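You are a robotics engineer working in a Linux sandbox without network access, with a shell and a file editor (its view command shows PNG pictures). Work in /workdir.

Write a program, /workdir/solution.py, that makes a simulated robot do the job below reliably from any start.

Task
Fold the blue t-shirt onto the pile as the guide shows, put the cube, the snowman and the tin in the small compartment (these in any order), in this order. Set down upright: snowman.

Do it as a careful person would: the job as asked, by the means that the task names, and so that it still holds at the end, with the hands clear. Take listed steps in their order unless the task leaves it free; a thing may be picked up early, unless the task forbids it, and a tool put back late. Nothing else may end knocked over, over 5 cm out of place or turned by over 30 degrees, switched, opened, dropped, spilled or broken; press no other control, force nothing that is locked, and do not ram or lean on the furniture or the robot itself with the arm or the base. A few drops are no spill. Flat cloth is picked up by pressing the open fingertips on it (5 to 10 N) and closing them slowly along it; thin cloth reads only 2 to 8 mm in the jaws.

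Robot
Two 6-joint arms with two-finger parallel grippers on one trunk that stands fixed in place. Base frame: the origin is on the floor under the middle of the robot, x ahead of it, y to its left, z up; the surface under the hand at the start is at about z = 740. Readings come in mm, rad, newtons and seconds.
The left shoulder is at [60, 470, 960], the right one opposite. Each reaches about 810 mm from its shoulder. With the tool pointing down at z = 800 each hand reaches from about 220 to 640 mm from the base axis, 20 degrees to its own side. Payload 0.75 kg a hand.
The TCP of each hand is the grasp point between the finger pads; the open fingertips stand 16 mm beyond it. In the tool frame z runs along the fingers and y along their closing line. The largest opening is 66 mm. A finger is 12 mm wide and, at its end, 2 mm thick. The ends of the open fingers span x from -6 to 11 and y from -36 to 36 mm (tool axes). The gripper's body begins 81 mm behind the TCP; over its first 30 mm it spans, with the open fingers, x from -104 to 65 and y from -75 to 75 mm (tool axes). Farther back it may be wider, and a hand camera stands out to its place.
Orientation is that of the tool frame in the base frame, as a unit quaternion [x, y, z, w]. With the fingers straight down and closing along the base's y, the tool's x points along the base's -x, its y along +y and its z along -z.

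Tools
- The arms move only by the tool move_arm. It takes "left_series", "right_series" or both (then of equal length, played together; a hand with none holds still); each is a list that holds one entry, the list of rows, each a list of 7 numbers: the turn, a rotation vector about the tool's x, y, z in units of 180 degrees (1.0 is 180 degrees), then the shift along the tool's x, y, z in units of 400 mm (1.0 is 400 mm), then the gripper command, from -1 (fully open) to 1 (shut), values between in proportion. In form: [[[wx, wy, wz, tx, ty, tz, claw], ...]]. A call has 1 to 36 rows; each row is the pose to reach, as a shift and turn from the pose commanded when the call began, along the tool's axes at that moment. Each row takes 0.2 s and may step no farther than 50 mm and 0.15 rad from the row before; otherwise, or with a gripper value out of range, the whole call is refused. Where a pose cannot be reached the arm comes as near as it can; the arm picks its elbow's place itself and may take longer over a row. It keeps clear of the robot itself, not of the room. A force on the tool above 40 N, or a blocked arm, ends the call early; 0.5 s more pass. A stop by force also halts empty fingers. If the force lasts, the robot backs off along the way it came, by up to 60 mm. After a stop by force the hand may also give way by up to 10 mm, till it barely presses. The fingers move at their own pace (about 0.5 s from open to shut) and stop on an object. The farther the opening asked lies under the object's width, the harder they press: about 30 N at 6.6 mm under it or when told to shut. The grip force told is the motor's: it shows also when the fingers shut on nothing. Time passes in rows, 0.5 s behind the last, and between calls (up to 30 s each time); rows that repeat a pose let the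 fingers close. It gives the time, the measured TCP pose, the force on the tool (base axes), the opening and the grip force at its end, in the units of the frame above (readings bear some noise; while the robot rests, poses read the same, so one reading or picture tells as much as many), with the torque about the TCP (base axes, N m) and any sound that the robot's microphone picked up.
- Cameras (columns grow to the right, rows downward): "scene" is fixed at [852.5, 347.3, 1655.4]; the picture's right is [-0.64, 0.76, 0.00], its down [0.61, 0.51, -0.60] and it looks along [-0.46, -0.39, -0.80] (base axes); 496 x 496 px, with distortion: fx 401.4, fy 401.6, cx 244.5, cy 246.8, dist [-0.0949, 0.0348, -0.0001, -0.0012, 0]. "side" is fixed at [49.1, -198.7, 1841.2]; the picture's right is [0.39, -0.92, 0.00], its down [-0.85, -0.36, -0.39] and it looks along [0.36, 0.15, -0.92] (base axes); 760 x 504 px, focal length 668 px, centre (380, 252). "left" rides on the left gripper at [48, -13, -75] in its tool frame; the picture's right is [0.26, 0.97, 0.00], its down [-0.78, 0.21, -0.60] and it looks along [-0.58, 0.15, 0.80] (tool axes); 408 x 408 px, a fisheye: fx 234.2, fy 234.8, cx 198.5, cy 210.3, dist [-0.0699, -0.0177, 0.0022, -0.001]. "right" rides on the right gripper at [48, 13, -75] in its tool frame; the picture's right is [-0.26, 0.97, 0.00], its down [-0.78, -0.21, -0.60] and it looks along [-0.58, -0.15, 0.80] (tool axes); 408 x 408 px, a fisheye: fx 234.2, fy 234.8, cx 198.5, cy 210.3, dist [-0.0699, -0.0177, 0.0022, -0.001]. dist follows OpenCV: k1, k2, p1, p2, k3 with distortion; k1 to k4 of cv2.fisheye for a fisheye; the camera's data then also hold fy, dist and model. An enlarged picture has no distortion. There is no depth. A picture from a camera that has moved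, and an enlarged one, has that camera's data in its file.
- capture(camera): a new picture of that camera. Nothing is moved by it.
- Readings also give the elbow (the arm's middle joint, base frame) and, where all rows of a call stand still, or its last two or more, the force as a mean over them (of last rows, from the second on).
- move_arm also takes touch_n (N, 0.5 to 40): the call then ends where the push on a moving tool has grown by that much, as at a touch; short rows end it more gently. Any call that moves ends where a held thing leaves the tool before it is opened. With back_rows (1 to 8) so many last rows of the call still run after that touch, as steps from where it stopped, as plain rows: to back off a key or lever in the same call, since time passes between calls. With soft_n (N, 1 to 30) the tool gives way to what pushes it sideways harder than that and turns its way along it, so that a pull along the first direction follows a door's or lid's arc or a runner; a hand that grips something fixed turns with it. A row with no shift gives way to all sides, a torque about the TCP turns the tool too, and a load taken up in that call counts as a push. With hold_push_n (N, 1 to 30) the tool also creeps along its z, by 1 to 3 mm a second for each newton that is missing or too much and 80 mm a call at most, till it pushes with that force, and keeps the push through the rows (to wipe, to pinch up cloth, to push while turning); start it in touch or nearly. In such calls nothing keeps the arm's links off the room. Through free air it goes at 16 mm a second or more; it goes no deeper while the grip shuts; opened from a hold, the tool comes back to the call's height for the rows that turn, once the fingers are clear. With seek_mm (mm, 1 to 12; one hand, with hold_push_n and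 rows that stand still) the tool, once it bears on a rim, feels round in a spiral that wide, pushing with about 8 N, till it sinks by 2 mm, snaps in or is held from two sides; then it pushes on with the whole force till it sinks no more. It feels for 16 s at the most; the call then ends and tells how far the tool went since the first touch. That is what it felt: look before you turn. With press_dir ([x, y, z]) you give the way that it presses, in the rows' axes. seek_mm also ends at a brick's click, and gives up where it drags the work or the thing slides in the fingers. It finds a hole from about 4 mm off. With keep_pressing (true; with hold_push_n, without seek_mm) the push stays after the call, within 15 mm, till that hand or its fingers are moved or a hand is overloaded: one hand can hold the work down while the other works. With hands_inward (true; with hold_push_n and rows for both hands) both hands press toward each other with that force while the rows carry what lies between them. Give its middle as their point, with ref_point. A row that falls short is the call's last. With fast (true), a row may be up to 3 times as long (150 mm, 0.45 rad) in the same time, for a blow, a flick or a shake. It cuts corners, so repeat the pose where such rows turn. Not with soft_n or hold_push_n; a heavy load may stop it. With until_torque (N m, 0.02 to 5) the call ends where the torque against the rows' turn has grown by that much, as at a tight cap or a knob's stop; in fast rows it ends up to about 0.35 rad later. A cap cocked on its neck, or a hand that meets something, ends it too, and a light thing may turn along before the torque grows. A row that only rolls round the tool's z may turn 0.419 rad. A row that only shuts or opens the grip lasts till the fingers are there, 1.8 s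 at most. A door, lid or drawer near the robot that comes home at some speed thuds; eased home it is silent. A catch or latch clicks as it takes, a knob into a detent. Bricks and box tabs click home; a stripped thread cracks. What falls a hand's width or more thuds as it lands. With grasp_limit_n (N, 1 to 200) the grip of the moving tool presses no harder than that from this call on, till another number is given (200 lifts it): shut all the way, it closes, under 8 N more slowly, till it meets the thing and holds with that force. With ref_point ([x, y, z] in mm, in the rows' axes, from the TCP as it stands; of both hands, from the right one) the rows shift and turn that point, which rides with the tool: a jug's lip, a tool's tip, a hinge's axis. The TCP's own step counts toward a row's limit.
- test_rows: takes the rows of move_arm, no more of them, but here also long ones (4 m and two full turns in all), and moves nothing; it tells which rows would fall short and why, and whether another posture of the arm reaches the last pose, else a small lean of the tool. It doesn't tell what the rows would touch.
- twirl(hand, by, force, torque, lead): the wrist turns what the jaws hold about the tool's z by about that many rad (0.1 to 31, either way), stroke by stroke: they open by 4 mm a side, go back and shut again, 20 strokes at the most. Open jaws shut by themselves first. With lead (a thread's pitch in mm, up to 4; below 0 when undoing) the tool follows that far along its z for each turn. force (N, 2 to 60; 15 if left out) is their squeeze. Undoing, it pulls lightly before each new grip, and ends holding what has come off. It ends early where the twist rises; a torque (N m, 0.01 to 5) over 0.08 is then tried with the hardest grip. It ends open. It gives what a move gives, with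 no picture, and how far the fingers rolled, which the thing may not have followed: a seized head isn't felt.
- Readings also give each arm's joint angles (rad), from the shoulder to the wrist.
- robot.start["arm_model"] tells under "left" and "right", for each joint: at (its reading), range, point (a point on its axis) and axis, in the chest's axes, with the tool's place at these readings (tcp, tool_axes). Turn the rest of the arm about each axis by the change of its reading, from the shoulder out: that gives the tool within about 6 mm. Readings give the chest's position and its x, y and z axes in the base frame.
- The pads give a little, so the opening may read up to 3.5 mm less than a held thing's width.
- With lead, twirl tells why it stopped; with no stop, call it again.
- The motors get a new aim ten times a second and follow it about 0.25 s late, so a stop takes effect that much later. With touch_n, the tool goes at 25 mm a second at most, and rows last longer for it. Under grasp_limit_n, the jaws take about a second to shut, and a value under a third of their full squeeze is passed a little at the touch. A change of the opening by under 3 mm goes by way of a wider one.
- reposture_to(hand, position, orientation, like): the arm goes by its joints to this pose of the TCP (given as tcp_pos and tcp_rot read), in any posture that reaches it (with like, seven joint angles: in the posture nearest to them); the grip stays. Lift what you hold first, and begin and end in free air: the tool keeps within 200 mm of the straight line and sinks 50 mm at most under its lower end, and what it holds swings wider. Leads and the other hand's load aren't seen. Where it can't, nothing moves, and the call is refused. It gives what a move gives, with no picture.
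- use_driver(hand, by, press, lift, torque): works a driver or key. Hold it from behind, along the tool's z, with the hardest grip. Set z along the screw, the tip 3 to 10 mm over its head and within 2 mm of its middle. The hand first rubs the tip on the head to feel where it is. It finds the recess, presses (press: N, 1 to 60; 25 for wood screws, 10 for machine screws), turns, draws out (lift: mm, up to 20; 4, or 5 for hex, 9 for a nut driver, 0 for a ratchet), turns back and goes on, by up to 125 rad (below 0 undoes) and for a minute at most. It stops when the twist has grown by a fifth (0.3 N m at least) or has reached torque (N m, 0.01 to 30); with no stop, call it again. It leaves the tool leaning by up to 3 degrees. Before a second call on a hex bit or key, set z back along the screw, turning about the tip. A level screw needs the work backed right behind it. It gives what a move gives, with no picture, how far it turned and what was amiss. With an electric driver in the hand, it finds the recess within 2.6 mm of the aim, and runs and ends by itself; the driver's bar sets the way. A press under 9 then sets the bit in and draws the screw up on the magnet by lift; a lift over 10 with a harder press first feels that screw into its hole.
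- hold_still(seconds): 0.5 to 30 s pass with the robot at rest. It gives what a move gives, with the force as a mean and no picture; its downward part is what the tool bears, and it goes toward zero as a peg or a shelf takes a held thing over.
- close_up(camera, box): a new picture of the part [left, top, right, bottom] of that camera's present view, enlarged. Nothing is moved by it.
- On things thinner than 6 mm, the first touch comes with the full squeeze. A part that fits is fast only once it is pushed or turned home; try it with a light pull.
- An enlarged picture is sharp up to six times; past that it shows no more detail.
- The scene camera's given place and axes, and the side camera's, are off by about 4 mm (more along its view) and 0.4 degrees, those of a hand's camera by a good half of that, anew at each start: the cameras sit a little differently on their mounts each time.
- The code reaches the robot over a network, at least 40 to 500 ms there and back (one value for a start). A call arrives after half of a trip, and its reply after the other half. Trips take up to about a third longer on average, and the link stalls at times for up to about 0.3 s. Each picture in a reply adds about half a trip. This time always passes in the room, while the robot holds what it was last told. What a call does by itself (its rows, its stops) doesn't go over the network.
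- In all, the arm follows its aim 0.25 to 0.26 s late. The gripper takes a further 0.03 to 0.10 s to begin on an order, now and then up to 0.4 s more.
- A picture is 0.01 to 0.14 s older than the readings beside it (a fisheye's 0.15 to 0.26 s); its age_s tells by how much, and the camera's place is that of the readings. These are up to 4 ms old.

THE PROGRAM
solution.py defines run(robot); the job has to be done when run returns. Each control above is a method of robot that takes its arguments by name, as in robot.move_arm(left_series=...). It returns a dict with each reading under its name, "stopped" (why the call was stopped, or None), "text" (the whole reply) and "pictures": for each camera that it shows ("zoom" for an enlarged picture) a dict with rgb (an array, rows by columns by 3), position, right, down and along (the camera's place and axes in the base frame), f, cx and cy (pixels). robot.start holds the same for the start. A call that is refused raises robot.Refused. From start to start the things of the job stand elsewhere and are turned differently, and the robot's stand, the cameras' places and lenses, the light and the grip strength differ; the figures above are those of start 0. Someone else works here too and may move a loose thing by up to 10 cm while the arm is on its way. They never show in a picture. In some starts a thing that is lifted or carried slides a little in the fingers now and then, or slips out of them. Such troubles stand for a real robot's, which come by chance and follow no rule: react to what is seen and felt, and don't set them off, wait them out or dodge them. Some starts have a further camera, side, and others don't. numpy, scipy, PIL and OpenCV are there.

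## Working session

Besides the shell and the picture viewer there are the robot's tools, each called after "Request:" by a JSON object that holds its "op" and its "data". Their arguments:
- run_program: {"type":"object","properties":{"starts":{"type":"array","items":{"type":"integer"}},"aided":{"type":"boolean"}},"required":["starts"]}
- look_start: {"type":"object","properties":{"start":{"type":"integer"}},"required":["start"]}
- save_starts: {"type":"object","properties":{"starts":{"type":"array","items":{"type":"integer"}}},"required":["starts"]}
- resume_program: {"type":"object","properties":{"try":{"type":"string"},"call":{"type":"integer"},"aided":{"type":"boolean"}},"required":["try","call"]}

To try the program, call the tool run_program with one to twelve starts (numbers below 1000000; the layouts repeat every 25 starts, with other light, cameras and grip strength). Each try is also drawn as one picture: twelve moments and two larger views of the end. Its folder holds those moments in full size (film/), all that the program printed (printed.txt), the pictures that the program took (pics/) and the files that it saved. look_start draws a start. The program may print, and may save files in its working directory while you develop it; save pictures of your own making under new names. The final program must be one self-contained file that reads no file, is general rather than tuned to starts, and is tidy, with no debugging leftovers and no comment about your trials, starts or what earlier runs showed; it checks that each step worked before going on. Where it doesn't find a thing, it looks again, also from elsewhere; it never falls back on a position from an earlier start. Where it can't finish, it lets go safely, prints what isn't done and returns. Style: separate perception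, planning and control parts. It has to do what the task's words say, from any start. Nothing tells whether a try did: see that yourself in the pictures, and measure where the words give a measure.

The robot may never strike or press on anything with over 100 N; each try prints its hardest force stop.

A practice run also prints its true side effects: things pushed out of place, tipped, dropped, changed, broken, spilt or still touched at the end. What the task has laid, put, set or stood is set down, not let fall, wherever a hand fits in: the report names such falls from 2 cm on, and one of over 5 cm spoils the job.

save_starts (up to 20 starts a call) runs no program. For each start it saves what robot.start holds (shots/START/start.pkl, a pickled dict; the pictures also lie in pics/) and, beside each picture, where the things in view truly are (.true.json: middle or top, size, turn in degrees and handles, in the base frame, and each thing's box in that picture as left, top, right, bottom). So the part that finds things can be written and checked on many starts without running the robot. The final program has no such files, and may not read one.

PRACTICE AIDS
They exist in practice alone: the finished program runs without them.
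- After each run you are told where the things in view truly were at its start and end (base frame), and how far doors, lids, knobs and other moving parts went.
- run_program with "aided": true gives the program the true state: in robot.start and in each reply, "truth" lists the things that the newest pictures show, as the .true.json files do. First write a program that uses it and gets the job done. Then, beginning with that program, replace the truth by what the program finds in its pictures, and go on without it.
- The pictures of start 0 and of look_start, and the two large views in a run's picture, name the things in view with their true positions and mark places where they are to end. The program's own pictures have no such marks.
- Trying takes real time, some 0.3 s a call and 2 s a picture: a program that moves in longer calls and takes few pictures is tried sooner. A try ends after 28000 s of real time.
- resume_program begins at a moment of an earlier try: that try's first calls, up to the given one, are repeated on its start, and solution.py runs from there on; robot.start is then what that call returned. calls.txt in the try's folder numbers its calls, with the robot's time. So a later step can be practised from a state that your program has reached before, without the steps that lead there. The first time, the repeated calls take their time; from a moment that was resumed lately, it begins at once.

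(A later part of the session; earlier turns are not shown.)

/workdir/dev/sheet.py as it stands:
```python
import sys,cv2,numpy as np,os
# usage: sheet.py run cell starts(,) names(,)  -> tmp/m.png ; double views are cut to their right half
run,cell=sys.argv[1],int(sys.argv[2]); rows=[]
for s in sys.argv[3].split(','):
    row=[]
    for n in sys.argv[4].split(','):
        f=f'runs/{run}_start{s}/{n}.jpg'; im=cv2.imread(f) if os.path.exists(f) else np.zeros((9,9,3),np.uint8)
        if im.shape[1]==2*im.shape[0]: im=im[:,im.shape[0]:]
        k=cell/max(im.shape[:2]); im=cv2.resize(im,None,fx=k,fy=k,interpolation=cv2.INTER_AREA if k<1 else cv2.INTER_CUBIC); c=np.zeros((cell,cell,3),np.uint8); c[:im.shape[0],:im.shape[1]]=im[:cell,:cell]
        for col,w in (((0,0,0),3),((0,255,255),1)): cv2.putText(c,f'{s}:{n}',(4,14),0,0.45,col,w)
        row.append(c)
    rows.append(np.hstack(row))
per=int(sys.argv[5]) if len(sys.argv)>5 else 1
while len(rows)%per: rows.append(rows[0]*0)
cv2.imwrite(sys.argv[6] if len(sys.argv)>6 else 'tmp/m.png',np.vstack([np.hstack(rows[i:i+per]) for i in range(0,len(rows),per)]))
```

Request:
{"op": "run_program", "data": {"starts": [104,106,109,113,114,115,117,119,120,121,122,124], "aided": true}}

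```text
start 104: the program ran to its end; ended at 593 s after 359 calls; force stops 2, the hardest at 40 N; side effects: gt box was pushed out of place; picture: runs/020_start104/film.png
truly, at the start (base frame, mm): blue baby t-shirt middle [531.0, -68.0, 760.0], its own corners (two of the hem, then the upper outer ends) [[494.0, -35.0, 741.0], [524.0, -48.0, 742.0], [480.0, -21.0, 743.0], [545.0, -129.0, 741.0]], the middle of its top edge [557.0, -4.0, 742.0], 28% lying open; cube middle [463.0, 178.0, 758.0], turned -109.0 degrees; small compartment top [596.0, -360.0, 744.0], turned -82.0 degrees; snowman middle [352.0, 106.0, 771.0], turned -91.0 degrees; tin middle [580.0, 320.0, 752.0], turned -5.0 degrees
truly, at the end (base frame, mm): blue baby t-shirt middle [485.0, 35.0, 793.0], its own corners (two of the hem, then the upper outer ends) [[555.0, 96.0, 778.0], [549.0, -64.0, 766.0], [474.0, -11.0, 789.0], [471.0, 66.0, 789.0]], the middle of its top edge [579.0, 34.0, 776.0], 32% lying open; cube middle [507.0, 396.0, 758.0], turned -100.0 degrees; small compartment top [653.0, 7.0, 744.0], turned -92.0 degrees; snowman middle [385.0, 394.0, 771.0], turned -59.0 degrees; tin middle [580.0, 320.0, 752.0], turned -5.0 degrees; brown gift hamper middle [539.0, 11.0, 752.0], turned -92.0 degrees; folded red baby t-shirt middle [489.0, 11.0, 754.0], turned -100.0 degrees; folded teal baby t-shirt middle [461.0, 29.0, 774.0], turned -101.0 degrees; folding guide middle [843.0, -195.0, 873.0], turned -79.0 degrees

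start 106: the program ran to its end; ended at 572 s after 350 calls; force stops 0; side effects: none; picture: runs/020_start106/film.png
truly, at the start (base frame, mm): blue baby t-shirt middle [514.0, -40.0, 760.0], its own corners (two of the hem, then the upper outer ends) [[465.0, -35.0, 741.0], [496.0, -28.0, 742.0], [445.0, -32.0, 743.0], [560.0, -81.0, 741.0]], the middle of its top edge [498.0, 28.0, 742.0], 28% lying open; cube middle [564.0, 110.0, 758.0], turned 4.0 degrees; small compartment top [580.0, -464.0, 744.0], turned -86.0 degrees; snowman middle [416.0, 139.0, 771.0], turned -87.0 degrees; tin middle [500.0, 186.0, 752.0], turned -116.0 degrees; folded teal baby t-shirt middle [418.0, -481.0, 774.0], turned -85.0 degrees; folded red baby t-shirt middle [428.0, -474.0, 754.0], turned -87.0 degrees
truly, at the end (base frame, mm): blue baby t-shirt middle [407.0, -6.0, 746.0], its own corners (two of the hem, then the upper outer ends) [[332.0, -160.0, 756.0], [421.0, -58.0, 742.0], [303.0, 197.0, 745.0], [585.0, -94.0, 742.0]], the middle of its top edge [497.0, 105.0, 743.0], 75% lying open; cube middle [596.0, 462.0, 758.0], turned -1.0 degrees; small compartment top [580.0, -464.0, 744.0], turned -86.0 degrees; snowman middle [391.0, 401.0, 771.0], turned -57.0 degrees; tin middle [510.0, 403.0, 752.0], turned -96.0 degrees

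start 109: the program ran to its end; ended at 463 s after 267 calls; force stops 0; side effects: gt tee is still touched; picture: runs/020_start109/film.png
truly, at the start (base frame, mm): blue baby t-shirt middle [491.0, -120.0, 760.0], its own corners (two of the hem, then the upper outer ends) [[442.0, -114.0, 741.0], [473.0, -108.0, 742.0], [422.0, -110.0, 743.0], [536.0, -163.0, 741.0]], the middle of its top edge [476.0, -52.0, 742.0], 28% lying open; cube middle [445.0, 156.0, 758.0], turned -149.0 degrees; small compartment top [546.0, -454.0, 744.0], turned -88.0 degrees; snowman middle [395.0, 307.0, 771.0], turned 127.0 degrees; tin middle [602.0, 177.0, 752.0], turned -142.0 degrees; folded teal baby t-shirt middle [384.0, -465.0, 774.0], turned -87.0 degrees; folded red baby t-shirt middle [393.0, -460.0, 754.0], turned -89.0 degrees; brown gift hamper middle [432.0, -458.0, 752.0], turned -88.0 degrees
truly, at the end (base frame, mm): blue baby t-shirt middle [395.0, -222.0, 837.0], its own corners (two of the hem, then the upper outer ends) [[474.0, -233.0, 781.0], [345.0, -91.0, 742.0], [413.0, -161.0, 741.0], [401.0, -255.0, 940.0]], the middle of its top edge [365.0, -278.0, 875.0], 21% lying open; cube middle [517.0, 379.0, 758.0], turned -99.0 degrees; small compartment top [546.0, -454.0, 744.0], turned -88.0 degrees; snowman middle [395.0, 307.0, 771.0], turned 127.0 degrees; tin middle [604.0, 440.0, 752.0], turned -114.0 degrees; folded teal baby t-shirt middle [384.0, -465.0, 774.0], turned -87.0 degrees; folded red baby t-shirt middle [393.0, -460.0, 754.0], turned -89.0 degrees; brown gift hamper middle [432.0, -458.0, 752.0], turned -88.0 degrees; folding guide middle [786.0, -207.0, 873.0], turned -99.0 degrees

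start 113: the program ran to its end; ended at 569 s after 320 calls; force stops 0; side effects: none; picture: runs/020_start113/film.png
truly, at the start (base frame, mm): blue baby t-shirt middle [391.0, -77.0, 760.0], its own corners (two of the hem, then the upper outer ends) [[345.0, -58.0, 741.0], [377.0, -60.0, 742.0], [327.0, -50.0, 743.0], [425.0, -129.0, 741.0]], the middle of its top edge [394.0, -7.0, 742.0], 28% lying open; cube middle [518.0, 152.0, 758.0], turned 47.0 degrees; small compartment top [570.0, -380.0, 744.0], turned -77.0 degrees; snowman middle [620.0, 350.0, 771.0], turned -109.0 degrees; tin middle [419.0, 248.0, 752.0], turned 137.0 degrees; folded teal baby t-shirt middle [413.0, -421.0, 774.0], turned -76.0 degrees; folded red baby t-shirt middle [421.0, -409.0, 754.0], turned -79.0 degrees; brown gift hamper middle [459.0, -405.0, 752.0], turned -77.0 degrees
truly, at the end (base frame, mm): blue baby t-shirt middle [505.0, -5.0, 750.0], its own corners (two of the hem, then the upper outer ends) [[405.0, -146.0, 742.0], [412.0, 102.0, 749.0], [518.0, 178.0, 745.0], [492.0, -150.0, 748.0]], the middle of its top edge [595.0, 27.0, 742.0], 56% lying open; cube middle [519.0, 389.0, 758.0], turned 81.0 degrees; small compartment top [570.0, -380.0, 744.0], turned -77.0 degrees; snowman middle [620.0, 350.0, 771.0], turned -109.0 degrees; tin middle [397.0, 390.0, 752.0], turned 164.0 degrees

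start 114: the program ran to its end; ended at 664 s after 380 calls; force stops 0; side effects: gt tee is still touched; picture: runs/020_start114/film.png
truly, at the start (base frame, mm): blue baby t-shirt middle [437.0, -101.0, 760.0], its own corners (two of the hem, then the upper outer ends) [[394.0, -77.0, 741.0], [425.0, -83.0, 742.0], [377.0, -67.0, 743.0], [464.0, -157.0, 741.0]], the middle of its top edge [448.0, -32.0, 742.0], 28% lying open; cube middle [354.0, 255.0, 758.0], turned -95.0 degrees; small compartment top [663.0, -466.0, 744.0], turned -80.0 degrees; snowman middle [292.0, 80.0, 771.0], turned -59.0 degrees; tin middle [566.0, 188.0, 752.0], turned -115.0 degrees
truly, at the end (base frame, mm): blue baby t-shirt middle [432.0, -163.0, 804.0], its own corners (two of the hem, then the upper outer ends) [[477.0, -18.0, 753.0], [428.0, -4.0, 755.0], [393.0, -196.0, 741.0], [440.0, -270.0, 795.0]], the middle of its top edge [425.0, -256.0, 918.0], 26% lying open; cube middle [351.0, 385.0, 758.0], turned -106.0 degrees; small compartment top [663.0, -466.0, 744.0], turned -80.0 degrees; snowman middle [472.0, 386.0, 771.0], turned -18.0 degrees; tin middle [593.0, 386.0, 752.0], turned -92.0 degrees; folded teal baby t-shirt middle [505.0, -501.0, 774.0], turned -78.0 degrees; folded red baby t-shirt middle [513.0, -489.0, 754.0], turned -81.0 degrees; brown gift hamper middle [551.0, -487.0, 752.0], turned -80.0 degrees; folding guide middle [816.0, -79.0, 873.0], turned -88.0 degrees

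start 115: the program ran to its end; ended at 636 s after 370 calls; force stops 0; side effects: none; picture: runs/020_start115/film.png
truly, at the start (base frame, mm): blue baby t-shirt middle [476.0, -64.0, 760.0], its own corners (two of the hem, then the upper outer ends) [[430.0, -47.0, 741.0], [462.0, -48.0, 742.0], [411.0, -39.0, 743.0], [511.0, -116.0, 741.0]], the middle of its top edge [477.0, 5.0, 742.0], 28% lying open; cube middle [486.0, 120.0, 758.0], turned -27.0 degrees; small compartment top [581.0, -395.0, 744.0], turned -98.0 degrees; snowman middle [576.0, 121.0, 771.0], turned -39.0 degrees; tin middle [356.0, 293.0, 752.0], turned 89.0 degrees; folded teal baby t-shirt middle [419.0, -377.0, 774.0], turned -97.0 degrees; folded red baby t-shirt middle [427.0, -380.0, 754.0], turned -100.0 degrees
truly, at the end (base frame, mm): blue baby t-shirt middle [420.0, -386.0, 796.0], its own corners (two of the hem, then the upper outer ends) [[488.0, -388.0, 793.0], [465.0, -442.0, 789.0], [452.0, -339.0, 800.0], [429.0, -429.0, 791.0]], the middle of its top edge [503.0, -406.0, 789.0], 27% lying open; cube middle [584.0, -407.0, 762.0], turned 172.0 degrees; small compartment top [579.0, -401.0, 744.0], turned -98.0 degrees; snowman middle [571.0, -468.0, 775.0], turned 169.0 degrees; tin middle [589.0, -341.0, 756.0], turned -69.0 degrees; folded teal baby t-shirt middle [418.0, -384.0, 774.0], turned -97.0 degrees; folded red baby t-shirt middle [426.0, -388.0, 754.0], turned -100.0 degrees; brown gift hamper middle [466.0, -385.0, 752.0], turned -98.0 degrees

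start 117: the program ran to its end; ended at 653 s after 310 calls; force stops 1, the hardest at 40 N; side effects: gt box was pushed out of place; picture: runs/020_start117/film.png
truly, at the start (base frame, mm): blue baby t-shirt middle [454.0, -123.0, 760.0], its own corners (two of the hem, then the upper outer ends) [[411.0, -100.0, 741.0], [442.0, -105.0, 742.0], [393.0, -90.0, 743.0], [483.0, -178.0, 741.0]], the middle of its top edge [464.0, -54.0, 742.0], 28% lying open; cube middle [345.0, 152.0, 758.0], turned 119.0 degrees; small compartment top [569.0, -382.0, 744.0], turned -82.0 degrees; snowman middle [279.0, 281.0, 771.0], turned -122.0 degrees; tin middle [461.0, 188.0, 752.0], turned -59.0 degrees; folded teal baby t-shirt middle [409.0, -409.0, 774.0], turned -81.0 degrees; folded red baby t-shirt middle [418.0, -399.0, 754.0], turned -83.0 degrees; brown gift hamper middle [456.0, -397.0, 752.0], turned -82.0 degrees
truly, at the end (base frame, mm): blue baby t-shirt middle [438.0, -216.0, 787.0], its own corners (two of the hem, then the upper outer ends) [[359.0, -223.0, 771.0], [375.0, -144.0, 784.0], [434.0, -256.0, 789.0], [478.0, -213.0, 796.0]], the middle of its top edge [368.0, -203.0, 774.0], 25% lying open; cube middle [446.0, 401.0, 758.0], turned 169.0 degrees; small compartment top [310.0, -173.0, 744.0], turned 89.0 degrees; snowman middle [322.0, 401.0, 771.0], turned -93.0 degrees; tin middle [567.0, 402.0, 752.0], turned -38.0 degrees; folded teal baby t-shirt middle [473.0, -167.0, 774.0], turned 84.0 degrees; folded red baby t-shirt middle [464.0, -164.0, 754.0], turned 82.0 degrees; brown gift hamper middle [424.0, -175.0, 752.0], turned 89.0 degrees; folding guide middle [765.0, -170.0, 873.0], turned -87.0 degrees

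start 119: the program ran to its end; ended at 588 s after 356 calls; force stops 0; side effects: gt box was pushed out of place; gt tee is still touched; picture: runs/020_start119/film.png
truly, at the start (base frame, mm): blue baby t-shirt middle [360.0, 12.0, 760.0], its own corners (two of the hem, then the upper outer ends) [[329.0, 50.0, 741.0], [356.0, 33.0, 742.0], [316.0, 65.0, 743.0], [366.0, -50.0, 741.0]], the middle of its top edge [395.0, 72.0, 742.0], 28% lying open; cube middle [404.0, 313.0, 758.0], turned 111.0 degrees; small compartment top [541.0, -352.0, 744.0], turned -97.0 degrees; snowman middle [572.0, 273.0, 771.0], turned -85.0 degrees; tin middle [317.0, 142.0, 752.0], turned 122.0 degrees; folded teal baby t-shirt middle [379.0, -337.0, 774.0], turned -96.0 degrees; folded red baby t-shirt middle [387.0, -340.0, 754.0], turned -98.0 degrees; brown gift hamper middle [428.0, -338.0, 752.0], turned -97.0 degrees; folding guide middle [722.0, -99.0, 873.0], turned -87.0 degrees
truly, at the end (base frame, mm): blue baby t-shirt middle [402.0, -201.0, 831.0], its own corners (two of the hem, then the upper outer ends) [[396.0, -31.0, 742.0], [385.0, -218.0, 741.0], [408.0, -234.0, 923.0], [439.0, -243.0, 809.0]], the middle of its top edge [402.0, -286.0, 888.0], 27% lying open; cube middle [404.0, 313.0, 758.0], turned 111.0 degrees; small compartment top [304.0, -381.0, 744.0], turned 89.0 degrees; snowman middle [605.0, 453.0, 771.0], turned -72.0 degrees; tin middle [510.0, 393.0, 752.0], turned 157.0 degrees; folded teal baby t-shirt middle [468.0, -378.0, 774.0], turned 91.0 degrees; folded red baby t-shirt middle [459.0, -381.0, 754.0], turned 88.0 degrees; brown gift hamper middle [418.0, -382.0, 752.0], turned 89.0 degrees; folding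 guide middle [722.0, -99.0, 873.0], turned -87.0 degrees

start 120: the program ran to its end; ended at 503 s after 280 calls; force stops 0; side effects: gt tee is still touched; picture: runs/020_start120/film.png
truly, at the start (base frame, mm): blue baby t-shirt middle [393.0, -76.0, 760.0], its own corners (two of the hem, then the upper outer ends) [[347.0, -58.0, 741.0], [379.0, -59.0, 742.0], [329.0, -50.0, 743.0], [428.0, -127.0, 741.0]], the middle of its top edge [395.0, -6.0, 742.0], 28% lying open; cube middle [380.0, 339.0, 758.0], turned -122.0 degrees; small compartment top [646.0, -419.0, 744.0], turned -94.0 degrees; snowman middle [547.0, 331.0, 771.0], turned 51.0 degrees; tin middle [518.0, 245.0, 752.0], turned -132.0 degrees; folded teal baby t-shirt middle [484.0, -412.0, 774.0], turned -93.0 degrees; folded red baby t-shirt middle [492.0, -412.0, 754.0], turned -96.0 degrees; folding guide middle [750.0, 15.0, 873.0], turned -93.0 degrees
truly, at the end (base frame, mm): blue baby t-shirt middle [401.0, -181.0, 814.0], its own corners (two of the hem, then the upper outer ends) [[406.0, -93.0, 755.0], [411.0, -189.0, 749.0], [433.0, -247.0, 947.0], [439.0, -34.0, 751.0]], the middle of its top edge [449.0, -232.0, 801.0], 28% lying open; cube middle [380.0, 339.0, 758.0], turned -122.0 degrees; small compartment top [646.0, -419.0, 744.0], turned -94.0 degrees; snowman middle [547.0, 331.0, 771.0], turned 51.0 degrees; tin middle [323.0, 441.0, 752.0], turned -105.0 degrees; folded teal baby t-shirt middle [484.0, -412.0, 774.0], turned -93.0 degrees; folded red baby t-shirt middle [492.0, -412.0, 754.0], turned -96.0 degrees; brown gift hamper middle [533.0, -410.0, 752.0], turned -94.0 degrees; folding guide middle [750.0, 15.0, 873.0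], turned -93.0 degrees

start 121: the program ran to its end; ended at 711 s after 409 calls; force stops 3, the hardest at 40 N; side effects: none; picture: runs/020_start121/film.png
truly, at the start (base frame, mm): blue baby t-shirt middle [389.0, -43.0, 760.0], its own corners (two of the hem, then the upper outer ends) [[340.0, -39.0, 741.0], [371.0, -31.0, 742.0], [320.0, -37.0, 743.0], [437.0, -82.0, 741.0]], the middle of its top edge [371.0, 24.0, 742.0], 28% lying open; cube middle [561.0, 304.0, 758.0], turned -175.0 degrees; small compartment top [620.0, -287.0, 744.0], turned -69.0 degrees; snowman middle [325.0, 228.0, 771.0], turned 10.0 degrees; tin middle [344.0, 148.0, 752.0], turned 173.0 degrees; folded teal baby t-shirt middle [471.0, -350.0, 774.0], turned -68.0 degrees; folded red baby t-shirt middle [477.0, -338.0, 754.0], turned -70.0 degrees
truly, at the end (base frame, mm): blue baby t-shirt middle [467.0, -356.0, 799.0], its own corners (two of the hem, then the upper outer ends) [[524.0, -369.0, 786.0], [534.0, -350.0, 794.0], [452.0, -311.0, 800.0], [472.0, -367.0, 800.0]], the middle of its top edge [546.0, -321.0, 798.0], 26% lying open; cube middle [625.0, -284.0, 762.0], turned 21.0 degrees; small compartment top [618.0, -282.0, 744.0], turned -69.0 degrees; snowman middle [636.0, -345.0, 775.0], turned -112.0 degrees; tin middle [599.0, -224.0, 756.0], turned 63.0 degrees; folded teal baby t-shirt middle [468.0, -346.0, 774.0], turned -68.0 degrees; folded red baby t-shirt middle [475.0, -334.0, 754.0], turned -70.0 degrees; brown gift hamper middle [511.0, -323.0, 752.0], turned -69.0 degrees

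start 122: the program ran to its end; ended at 685 s after 357 calls; force stops 0; side effects: none; picture: runs/020_start122/film.png
truly, at the start (base frame, mm): blue baby t-shirt middle [345.0, -30.0, 760.0], its own corners (two of the hem, then the upper outer ends) [[296.0, -26.0, 741.0], [327.0, -18.0, 742.0], [276.0, -24.0, 743.0], [393.0, -69.0, 741.0]], the middle of its top edge [326.0, 37.0, 742.0], 28% lying open; cube middle [456.0, 418.0, 758.0], turned -3.0 degrees; small compartment top [563.0, -358.0, 744.0], turned -75.0 degrees; snowman middle [324.0, 251.0, 771.0], turned 14.0 degrees; tin middle [450.0, 270.0, 752.0], turned 132.0 degrees; folded teal baby t-shirt middle [408.0, -406.0, 774.0], turned -74.0 degrees; folded red baby t-shirt middle [415.0, -394.0, 754.0], turned -76.0 degrees; brown gift hamper middle [453.0, -388.0, 752.0], turned -75.0 degrees
truly, at the end (base frame, mm): blue baby t-shirt middle [409.0, -397.0, 795.0], its own corners (two of the hem, then the upper outer ends) [[460.0, -320.0, 799.0], [511.0, -453.0, 792.0], [396.0, -387.0, 793.0], [427.0, -397.0, 789.0]], the middle of its top edge [479.0, -369.0, 795.0], 31% lying open; cube middle [566.0, -355.0, 762.0], turned -163.0 degrees; small compartment top [563.0, -355.0, 744.0], turned -75.0 degrees; snowman middle [579.0, -413.0, 775.0], turned -105.0 degrees; tin middle [549.0, -298.0, 756.0], turned -9.0 degrees; folded teal baby t-shirt middle [408.0, -403.0, 774.0], turned -74.0 degrees; folded red baby t-shirt middle [415.0, -391.0, 754.0], turned -77.0 degrees; brown gift hamper middle [453.0, -384.0, 752.0], turned -75.0 degrees

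start 124: the program ran to its end; ended at 704 s after 368 calls; force stops 0; side effects: none; picture: runs/020_start124/film.png
truly, at the start (base frame, mm): blue baby t-shirt middle [503.0, -9.0, 760.0], its own corners (two of the hem, then the upper outer ends) [[460.0, 15.0, 741.0], [491.0, 9.0, 742.0], [443.0, 25.0, 743.0], [530.0, -65.0, 741.0]], the middle of its top edge [514.0, 60.0, 742.0], 28% lying open; cube middle [408.0, 302.0, 758.0], turned 107.0 degrees; small compartment top [558.0, -346.0, 744.0], turned -109.0 degrees; snowman middle [467.0, 260.0, 771.0], turned 90.0 degrees; tin middle [465.0, 392.0, 752.0], turned -69.0 degrees; folded teal baby t-shirt middle [402.0, -299.0, 774.0], turned -107.0 degrees; folded red baby t-shirt middle [411.0, -305.0, 754.0], turned -110.0 degrees; brown gift hamper middle [450.0, -310.0, 752.0], turned -109.0 degrees
truly, at the end (base frame, mm): blue baby t-shirt middle [399.0, -303.0, 795.0], its own corners (two of the hem, then the upper outer ends) [[478.0, -272.0, 791.0], [454.0, -388.0, 794.0], [426.0, -306.0, 789.0], [400.0, -269.0, 789.0]], the middle of its top edge [479.0, -336.0, 789.0], 30% lying open; cube middle [557.0, -361.0, 762.0], turned -108.0 degrees; small compartment top [552.0, -358.0, 744.0], turned -109.0 degrees; snowman middle [537.0, -418.0, 775.0], turned -70.0 degrees; tin middle [576.0, -295.0, 756.0], turned 109.0 degrees; folded teal baby t-shirt middle [397.0, -310.0, 774.0], turned -108.0 degrees; folded red baby t-shirt middle [405.0, -317.0, 754.0], turned -110.0 degrees; brown gift hamper middle [444.0, -321.0, 752.0], turned -109.0 degrees
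```

```bash
cd /workdir; for d in runs/020_start*; do echo "== $d"; grep -E "!!|^pile|variant|^way|^packet|^strip|^carry|undone|^loaded|^fold_in|take_back| end$|Error" $d/log.txt | sed -E 's/^way: (.*)/<\1>/; s/^fold_in (l|r)[a-z]* ([a-z]*)_fold_steps hem side/\1-\2/; s/\[[0-9]+ t=[0-9.]+ real=([0-9]+)\]/@\1/; s/, /,/g' | cut -c1-170 | awk '{ if ($0 ~ /^(<|[lr]-|packet|variant|@)/) printf "%s ", $0; else print $0 }'; echo; done
```

```text
== runs/020_start104
variant 0 73.0 10.0 95.0 @305 take_back <one corner> <shoulders> <shoulders> l-cuff 130 r-cuff 124 strip [161,159,155,152,147,144,150,156] 327
packet [179,191] packet [179,192] carry hem [-85,75] ends [-67,57] open [47,53]
pilelaid look 32 [-15,10,4,14] top 829.0 corners [[78,-77],[67,97],[-80,93],[-46,-79]] neck [96,17]
pile0 look 34 over [11,13,-19,12] angle 0 fill 0.89 [] top 827.0 corners [[88,-74],[77,101],[-79,93],[-52,-75]] neck [98,26]
!! move_hamper: Trouble('the hamper did not follow the hand')
!! play: Halted('stopped in row 2 (right hand): the force on the tool passed its limit at 40 N (the readings are from after the stop); the commanded pose is now the measu
!! play: Halted('stopped in row 2 (right hand): the force on the tool passed its limit at 40 N (the readings are from after the stop); the commanded pose is now the measu
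!! play: Halted('right hand out of reach,approached as far as the arm can: row 2 (row 2: joint 2 at its end (1 is at the shoulder); short by 8.0 mm and 0.0 rad)')
!! play: Halted('right hand out of reach,approached as far as the arm can: row 5 (row 5: joint 2 at its end (1 is at the shoulder); short by 6.0 mm and 0.0 rad)')
!! play: Halted('right hand out of reach,approached as far as the arm can: row 1 (row 1: joint 2 at its end (1 is at the shoulder); short by 8.0 mm and 0.0 rad)')
!! play: Halted('right hand out of reach,approached as far as the arm can: row 3 (row 3: joint 2 at its end (1 is at the shoulder); short by 10.0 mm and 0.0 rad)')
undone ['the tin is not seen in the small compartment','the cube is not seen in the small compartment','the snowman is not seen in the small compartment','the hamper is n
@2346 end 
== runs/020_start106
variant 2 73.0 10.0 70.0 @361 take_back <one corner> <one corner> <folded shoulders> l-cuff 129 r-cuff 131 strip [133,135,136,139,140,139,140,147] 336
!! see_packet: Trouble("the t-shirt does not lie folded to the pile's size")
!! fold: Trouble("the t-shirt does not lie folded to the pile's size")
@1839 take_back <one corner> !! see_shirt: RuntimeError('too many rounds')
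    if S.get('tops',0)>S.get('most_tops',14) or time.time()-T0>S.get('cap',2500): raise RuntimeError('too many rounds')
RuntimeError: too many rounds
@2330 end 
== runs/020_start109
variant 1 70.0 4.0 95.0 @315 take_back <one corner> !! play: Halted('the right hand lost its hold')
<one corner> !! drag_out: Trouble('the blue t-shirt is not in sight')
<one corner> !! drag_out: Trouble('the blue t-shirt is not in sight')
<one corner> !! drag_out: Trouble('the blue t-shirt is not in sight')
<one corner> !! drag_out: Trouble('the blue t-shirt is not in sight')
<one corner> !! drag_out: Trouble('the blue t-shirt is not in sight')
<one corner> !! drag_out: RuntimeError('too many rounds')
    if S.get('tops',0)>S.get('most_tops',14) or time.time()-T0>S.get('cap',2500): raise RuntimeError('too many rounds')
RuntimeError: too many rounds
@2326 end 
== runs/020_start113
variant 1 70.0 4.0 95.0 !! pick_up: Trouble('the fingers missed the tin')
@390 take_back <one corner> !! play: Halted('the right hand lost its hold')
<one corner> <shoulders> <other side> <folded shoulders> <shoulders> !! see_shirt: RuntimeError('too many rounds')
    if S.get('tops',0)>S.get('most_tops',14) or time.time()-T0>S.get('cap',2500): raise RuntimeError('too many rounds')
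RuntimeError: too many rounds
@2333 end 
== runs/020_start114
variant 2 73.0 10.0 70.0 !! pick_up: Trouble('the fingers missed the snowman')
@410 take_back <one corner> !! play: Halted('the right hand lost its hold')
<one corner> <shoulders> l-cuff 125 r-cuff 125 strip [166,165,163,159,156,151,155,160] 332
!! play: Halted('the left hand lost its hold')
strip [175,174,169,165,154,133,100,60] 312
!! pinch: Trouble('the fingers got no cloth')
!! fold: Trouble("the t-shirt does not lie folded to the pile's size")
@1707 take_back <one corner> <other side> !! drag_out: RuntimeError('too many rounds')
    if S.get('tops',0)>S.get('most_tops',14) or time.time()-T0>S.get('cap',2500): raise RuntimeError('too many rounds')
RuntimeError: too many rounds
@2451 end 
== runs/020_start115
variant 3 70.0 10.0 70.0 !! park: Trouble('there is no free place for the cube')
@358 take_back <one corner> <folded shoulders> l-cuff 127 r-cuff 127 strip [125,127,129,131,134,132,131,135] 341
packet [175,154] packet [173,154] carry hem [-60,66] ends [-42,48] open [52,45]
pilelaid look 34 [-14,-3,0,-7] top 824.0 corners [[76,58],[-67,78],[-76,-67],[82,-60]] neck [78,-16]
pile0 look 35 over [-12,2,5,-7] angle -5 fill 0.85 [] top 815.0 corners [[85,60],[-67,78],[-79,-65],[80,-76]] neck [86,-12]
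loaded ['tin','snowman'] top 816.0 corners [[-80,-66],[78,-79],[85,61],[-66,79]] neck [87,-11]
undone ['the cube is not seen in the small compartment']
@2120 end 
== runs/020_start117
variant 1 70.0 4.0 95.0 @460 take_back <one corner> <folded shoulders> l-cuff 129 !! play: Halted('stopped in row 7 (left hand): the force on the tool passed its limit at 40 N (the readings are from after the stop); the commanded pose is now the measur
r-cuff 128 strip [137,137,136,133,130,126,123,121] 350
packet [169,151] packet [170,152] carry hem [-66,72] ends [-48,50] open [43,40]
pilelaid look 36 [-25,-22,32,17] top 823.0 corners [[106,88],[-37,97],[-43,-39],[108,-41]] neck [106,30]
!! see_hamper: RuntimeError('too many rounds')
    if S.get('tops',0)>S.get('most_tops',14) or time.time()-T0>S.get('cap',2500): raise RuntimeError('too many rounds')
RuntimeError: too many rounds
@2306 end 
== runs/020_start119
variant 3 70.0 10.0 70.0 @318 take_back <one corner> <folded shoulders> l-cuff 127 r-cuff 129 strip [134,136,134,131,132,133,136,139] 341
packet [170,160] packet [171,161] carry hem [-66,70] ends [-48,52] open [46,44]
pilelaid look 31 [-20,0,0,-3] top 828.0 corners [[83,-66],[85,59],[-59,74],[-49,-78]] neck [78,1]
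pile0 look 32 over [-20,0,4,0] angle 1 fill 0.87 ["it falls short of the pile's edge"] top 816.0 corners [[86,-70],[84,72],[-59,75],[-51,-76]] neck [86,0]
@1558 take_back <one corner> <one corner> !! drag_out: RuntimeError('too many rounds')
    if S.get('tops',0)>S.get('most_tops',14) or time.time()-T0>S.get('cap',2500): raise RuntimeError('too many rounds')
RuntimeError: too many rounds
@2366 end 
== runs/020_start120
variant 0 73.0 10.0 95.0 @267 take_back <one corner> !! play: Halted('the right hand lost its hold')
<one corner> <shoulders> <other side> <one corner> <one corner> !! drag_out: RuntimeError('too many rounds')
    if S.get('tops',0)>S.get('most_tops',14) or time.time()-T0>S.get('cap',2500): raise RuntimeError('too many rounds')
RuntimeError: too many rounds
@2407 end 
== runs/020_start121
variant 1 70.0 4.0 95.0 !! pick_up: Trouble('the fingers missed the snowman')
@412 take_back <one corner> <shoulders> l-cuff 127 !! play: Halted('stopped in row 8 (left hand): the force on the tool passed its limit at 40 N (the readings are from after the stop); the commanded pose is now the measur
r-cuff 126 !! play: Halted('stopped in row 8 (right hand): the force on the tool passed its limit at 40 N (the readings are from after the stop); the commanded pose is now the measu
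strip [118,123,123,125,127,130,135,140] 337
packet [175,143] packet [174,143] carry hem [-60,62] ends [-42,44] open [44,42]
!! play: Halted('stopped in row 7 (left hand): the force on the tool passed its limit at 40 N (the readings are from after the stop); the commanded pose is now the measur
pilelaid look 39 [-12,-4,-4,-10] top 831.0 corners [[83,51],[-70,65],[-74,-75],[72,-59]] neck [76,-5]
pile0 look 40 over [-9,0,-2,-11] angle -2 fill 0.86 [] top 819.0 corners [[80,56],[-72,65],[-79,-75],[78,-70]] neck [79,-6]
loaded ['tin','snowman'] top 820.0 corners [[-72,65],[-77,-77],[81,-69],[81,58]] neck [82,-6]
undone ['the cube is not seen in the small compartment']
@2231 end 
== runs/020_start122
variant 2 73.0 10.0 70.0 @347 take_back <one corner> <folded shoulders> l-cuff 128 r-cuff 128 strip [145,146,144,144,145,145,148,154] 342
packet [176,187] packet [181,188] carry hem [-79,67] ends [-61,49] open [53,61]
pilelaid look 30 [-13,10,-7,8] top 827.0 corners [[80,-74],[67,92],[-77,80],[-58,-84]] neck [74,12]
pile0 look 31 over [-12,11,-5,9] angle 3 fill 0.89 [] top 815.0 corners [[86,-77],[75,92],[-79,81],[-61,-82]] neck [74,12]
loaded ['tin','snowman'] top 815.0 corners [[-80,80],[-61,-82],[85,-84],[75,93]] neck [78,13]
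undone ['the cube is not seen in the small compartment']
@2032 end 
== runs/020_start124
variant 0 73.0 10.0 95.0 @328 take_back <one corner> <shoulders> l-cuff 125 r-cuff 125 strip [161,159,158,156,153,150,151,163] 338
!! play: Halted('the right hand lost its hold')
strip [159,159,160,158,157,154,154,163] 340
packet [169,177] packet [169,176] carry hem [-85,75] ends [-62,57] open [40,47]
pilelaid look 30 [-13,-2,-2,15] top 827.0 corners [[78,81],[-69,92],[-74,-74],[69,-76]] neck [84,0]
pile0 look 31 over [-13,-1,-4,15] angle -3 fill 0.9 [] top 817.0 corners [[78,85],[-70,92],[-74,-74],[75,-79]] neck [85,0]
loaded ['tin','snowman'] top 816.0 corners [[-73,-75],[76,-79],[77,86],[-71,89]] neck [86,1]
undone ['the cube is not seen in the small compartment']
@2131 end 
```

```bash
cd /workdir; python3 dev/sheet.py 020 230 109,113,114,120 top0,top1,top2,top3,top4,top5,top6; ls runs/020_start109/*.jpg runs/020_start120/*.jpg | sed 's/.*start//' | tr '\n' ' '; grep -hE "top[0-9]|pinch|!!|trailing|^way" runs/020_start109/log.txt | cut -c1-230 | head -30
```

```text
109/top0.jpg 109/top1.jpg 109/top2.jpg 109/top3.jpg 109/top4.jpg 109/top5.jpg 109/top6.jpg 109/top7.jpg 120/drag0.jpg 120/drag1.jpg 120/drag2.jpg 120/drag3.jpg 120/drag4.jpg 120/drag5.jpg 120/drag6.jpg 120/top0.jpg 120/top1.jpg 120/top2.jpg 120/top3.jpg 120/top4.jpg 120/top5.jpg 120/top6.jpg [83 t=111.9 real=138] top0 look3 area=26042 hem=[[442, -114, 741], [473, -108, 742]] sl=[[422, -110, 743], [536, -163, 741]] neck=[476, -52, 742] open=0.28 top=795.0
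[155 t=224.0 real=323] top1 look20 area=26255 hem=[[442, -114, 741], [473, -108, 742]] sl=[[422, -110, 743], [536, -163, 741]] neck=[476, -52, 742] open=0.28 top=795.0
way: one corner
[159 t=235.7 real=351] pinch yaw101/lean20 | r aim=[548, -198, 745] d=[0.2, -3.2, -1.2] rot=[-0.5, -0.1, 0.5] F=[2, 1, 9] gap=0.4 q=[21, 53, 67, 21, 58, -95]
!! play: Halted('the right hand lost its hold')
[168 t=249.0 real=455] top2 look21 area=30304 hem=[[454, -246, 742], [380, -35, 742]] sl=[[405, 17, 754], [410, -286, 741]] neck=[488, -172, 742] open=0.35 top=795.0
way: one corner
[172 t=260.4 real=497] pinch yaw-48/lean20 | r aim=[450, -278, 745] d=[0.4, -0.8, 2.0] rot=[0.3, 0.2, -0.2] F=[-1, 0, 14] gap=6.0 q=[35, 34, 105, -31, 41, 102]
!! drag_out: Trouble('the blue t-shirt is not in sight')
[186 t=283.9 real=754] top3 look23 area=19995 hem=[[475, -116, 742], [420, -143, 741]] sl=[[406, -238, 741], [363, -154, 771]] neck=[343, -134, 741] open=0.24 top=804.0
way: one corner
[190 t=300.0 real=836] pinch yaw-11/lean20 | r aim=[311, -136, 745] d=[-0.8, 1.8, 1.0] rot=[0.7, -0.0, -0.3] F=[1, 0, 8] gap=7.2 q=[63, 30, 113, -36, 34, 99]
!! drag_out: Trouble('the blue t-shirt is not in sight')
[204 t=322.7 real=995] top4 look25 area=21652 hem=[[448, -131, 745], [410, -114, 741]] sl=[[463, -229, 741], [435, -102, 761]] neck=[403, -118, 746] open=0.25 top=803.0
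way: one corner
[208 t=339.2 real=1163] pinch yaw-26/lean20 | r aim=[511, -186, 745] d=[-0.0, 0.5, 2.5] rot=[0.4, -0.1, -0.5] F=[-1, -2, 10] gap=8.4 q=[39, 45, 83, -26, 45, 79]
!! drag_out: Trouble('the blue t-shirt is not in sight')
[222 t=361.0 real=1448] top5 look27 area=17482 hem=[[424, -139, 742], [472, -178, 748]] sl=[[420, -170, 789], [407, -193, 741]] neck=[402, -166, 773] open=0.2 top=810.0
way: one corner
[226 t=376.8 real=1586] pinch yaw47/lean15 | r aim=[333, -171, 744] d=[-3.3, 1.8, 0.1] rot=[0.1, 0.2, -0.3] F=[0, 2, 10] gap=8.4 q=[47, 25, 123, -1, 16, -2]
!! drag_out: Trouble('the blue t-shirt is not in sight')
[239 t=397.4 real=1785] top6 look29 area=15598 hem=[[453, -111, 742], [420, -139, 744]] sl=[[470, -110, 783], [500, -175, 760]] neck=[426, -124, 799] open=0.19 top=815.0
way: one corner
[243 t=413.4 real=1905] pinch yaw-23/lean20 | r aim=[367, -87, 745] d=[-0.3, 3.4, 3.0] rot=[1.0, -0.2, -0.6] F=[1, 1, 10] gap=8.4 q=[60, 41, 91, -28, 47, 98]
!! drag_out: Trouble('the blue t-shirt is not in sight')
[257 t=435.9 real=2134] top7 look31 area=18081 hem=[[417, -105, 741], [432, -166, 743]] sl=[[340, -100, 741], [483, -163, 741]] neck=[434, -117, 788] open=0.21 top=815.0
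way: one corner
[261 t=447.9 real=2190] pinch yaw-50/lean20 | r aim=[501, -166, 745] d=[-0.3, 0.9, -0.3] rot=[0.5, -0.0, -0.5] F=[6, 4, 8] gap=5.2 q=[42, 51, 71, -24, 60, 101]
!! drag_out: RuntimeError('too many rounds')
```

View /workdir/tmp/m.png

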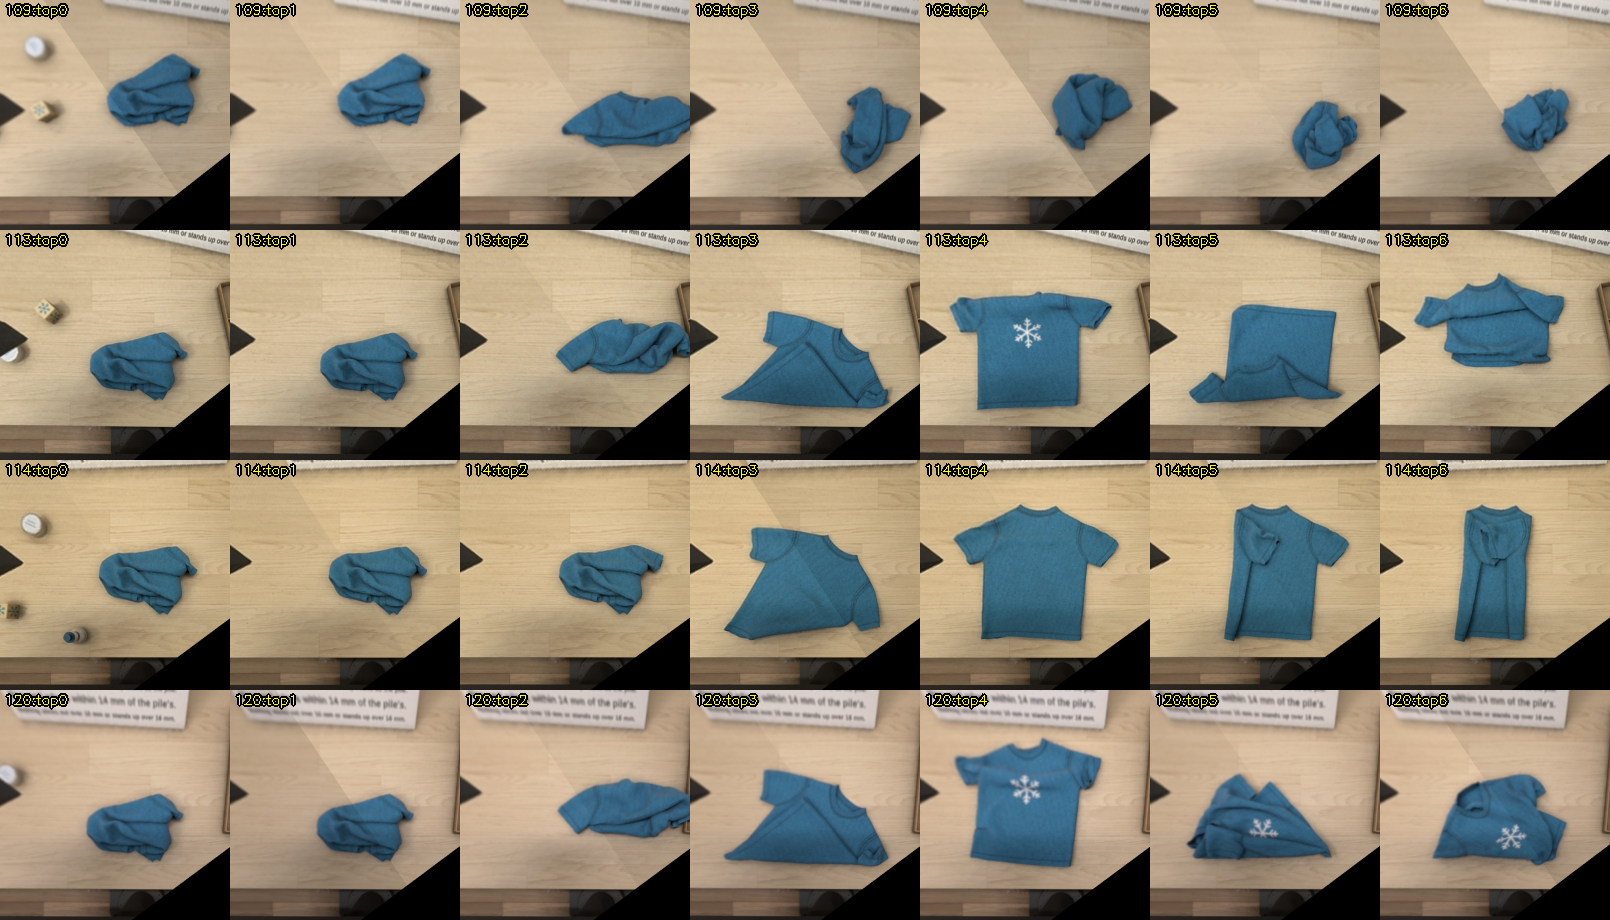

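```bash
cd /workdir; head -c 600 runs/020_start109/calls.txt; echo; for s in 109:159 113:0 120:0 114:0; do d=runs/020_start${s%:*}; n=$(grep -B1 -m1 "lost its hold" $d/log.txt | head -1 | sed -E 's/^\[([0-9]+).*/\1/'); echo "== $d $n"; grep -B1 -m1 "lost its hold" $d/log.txt | cut -c1-200; awk -v n=$n 'NR>=n && NR<=n+8' $d/calls.txt | cut -c1-260; done; ls runs/020_start109 runs/020_start109/film | grep -v look | tr '\n' ' '; grep -hE "pinch" runs/0{18,19,20}_start*/log.txt | grep -E "yaw[-0-9]*/lean[0-9]* \| r " | sed -E 's/.*gap=([0-9.]+).*/\1/' | sort -n | uniq -c | tr '\n' ' '
```

```text
1 2.2 s reposture_to
2 4.1 s reposture_to
3 4.2 s close_up
4 4.5 s close_up
5 4.7 s close_up
6 4.9 s close_up
7 5.1 s close_up
8 5.3 s close_up
9 5.5 s close_up
10 5.7 s close_up
11 5.9 s close_up
12 6.2 s close_up
13 6.3 s close_up
14 6.5 s close_up
15 6.8 s close_up
16 7.0 s close_up
17 7.2 s close_up
18 11.2 s reposture_to
19 12.4 s move_arm
20 13.5 s hold_still
21 13.7 s capture
22 17.2 s move_arm
23 18.4 s hold_still
24 18.5 s capture
25 22.7 s move_arm
26 23.8 s hold_still
27 23.9 s capture
28 26.9 s move_arm
29 28.1 s hold_still
30 28.2 s capture
31 33.3 s move_arm
32 34.4 s hold_still

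== runs/020_start109 159
[159 t=235.7 real=351] pinch yaw101/lean20 | r aim=[548, -198, 745] d=[0.2, -3.2, -1.2] rot=[-0.5, -0.1, 0.5] F=[2, 1, 9] gap=0.4 q=[21, 53, 67, 21, 58, -95]
!! play: Halted('the right hand lost its hold')
159 235.7 s move_arm
160 236.6 s move_arm
161 244.5 s move_arm
162 245.6 s hold_still
163 247.9 s move_arm
164 249.0 s hold_still
165 249.2 s close_up
166 249.4 s close_up
167 249.6 s close_up
== runs/020_start113 183
[183 t=302.9 real=498] pinch yaw92/lean20 | r aim=[409, -165, 745] d=[0.3, -4.0, -4.4] rot=[-0.3, 0.2, 0.2] F=[3, 2, 4] gap=0.3 q=[33, 36, 103, 25, 34, -85]
!! play: Halted('the right hand lost its hold')
183 302.9 s move_arm
184 303.9 s move_arm
185 311.9 s move_arm
186 313.1 s hold_still
187 315.5 s move_arm
188 316.7 s hold_still
189 317.0 s close_up
190 317.4 s close_up
191 317.7 s close_up
== runs/020_start120 139
[139 t=198.4 real=309] pinch yaw90/lean20 | r aim=[428, -156, 745] d=[-2.0, -4.7, -5.3] rot=[-0.7, 0.5, 0.4] F=[0, 1, 5] gap=0.4 q=[33, 36, 102, 25, 35, -79]
!! play: Halted('the right hand lost its hold')
139 198.4 s move_arm
140 199.2 s move_arm
141 207.0 s move_arm
142 208.1 s hold_still
143 210.6 s move_arm
144 211.7 s hold_still
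145 211.8 s close_up
146 211.9 s close_up
147 212.0 s close_up
== runs/020_start114 201
[201 t=322.5 real=542] pinch yaw87/lean20 | r aim=[472, -189, 745] d=[-5.8, -5.2, -7.2] rot=[-0.8, 0.7, 0.7] F=[0, -2, 3] gap=1.0 q=[25, 37, 98, 29, 40, -81]
!! play: Halted('the right hand lost its hold')
201 322.5 s move_arm
202 323.4 s move_arm
203 331.2 s move_arm
204 332.3 s hold_still
205 334.9 s move_arm
206 336.0 s hold_still
207 336.2 s close_up
208 336.5 s close_up
209 336.8 s close_up
runs/020_start109: calls.txt film film.png log.txt pics printed.txt solution.py top0.jpg top1.jpg top2.jpg top3.jpg top4.jpg top5.jpg top6.jpg top7.jpg  runs/020_start109/film: 00_0s.png 01_23s.png 02_44s.png 03_67s.png 04_89s.png 05_112s.png 06_150s.png 07_189s.png 08_237s.png 09_300s.png 10_377s.png 11_463s.png       3 0.3       2 0.4       1 0.9       2 1.0       5 1.2       1 1.4       4 1.5       3 1.6       2 1.7      12 1.8      16 1.9       6 2.0      17 2.1      16 2.2      15 2.3       9 2.4       6 2.5       1 2.6      10 2.7       9 2.8       1 2.9       8 3.0      10 3.1       3 3.2       3 3.3       7 3.4       2 3.5       2 3.6       4 3.7       3 3.8       3 3.9       2 4.2       2 4.3       2 4.6       4 4.9       1 5.2       1 5.4       2 6.0       4 6.1       2 6.4       4 6.5       1 6.6       3 6.8       1 7.2       1 7.5       2 7.6       1 7.8       1 8.0       1 8.3       7 8.4       1 8.8 
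```

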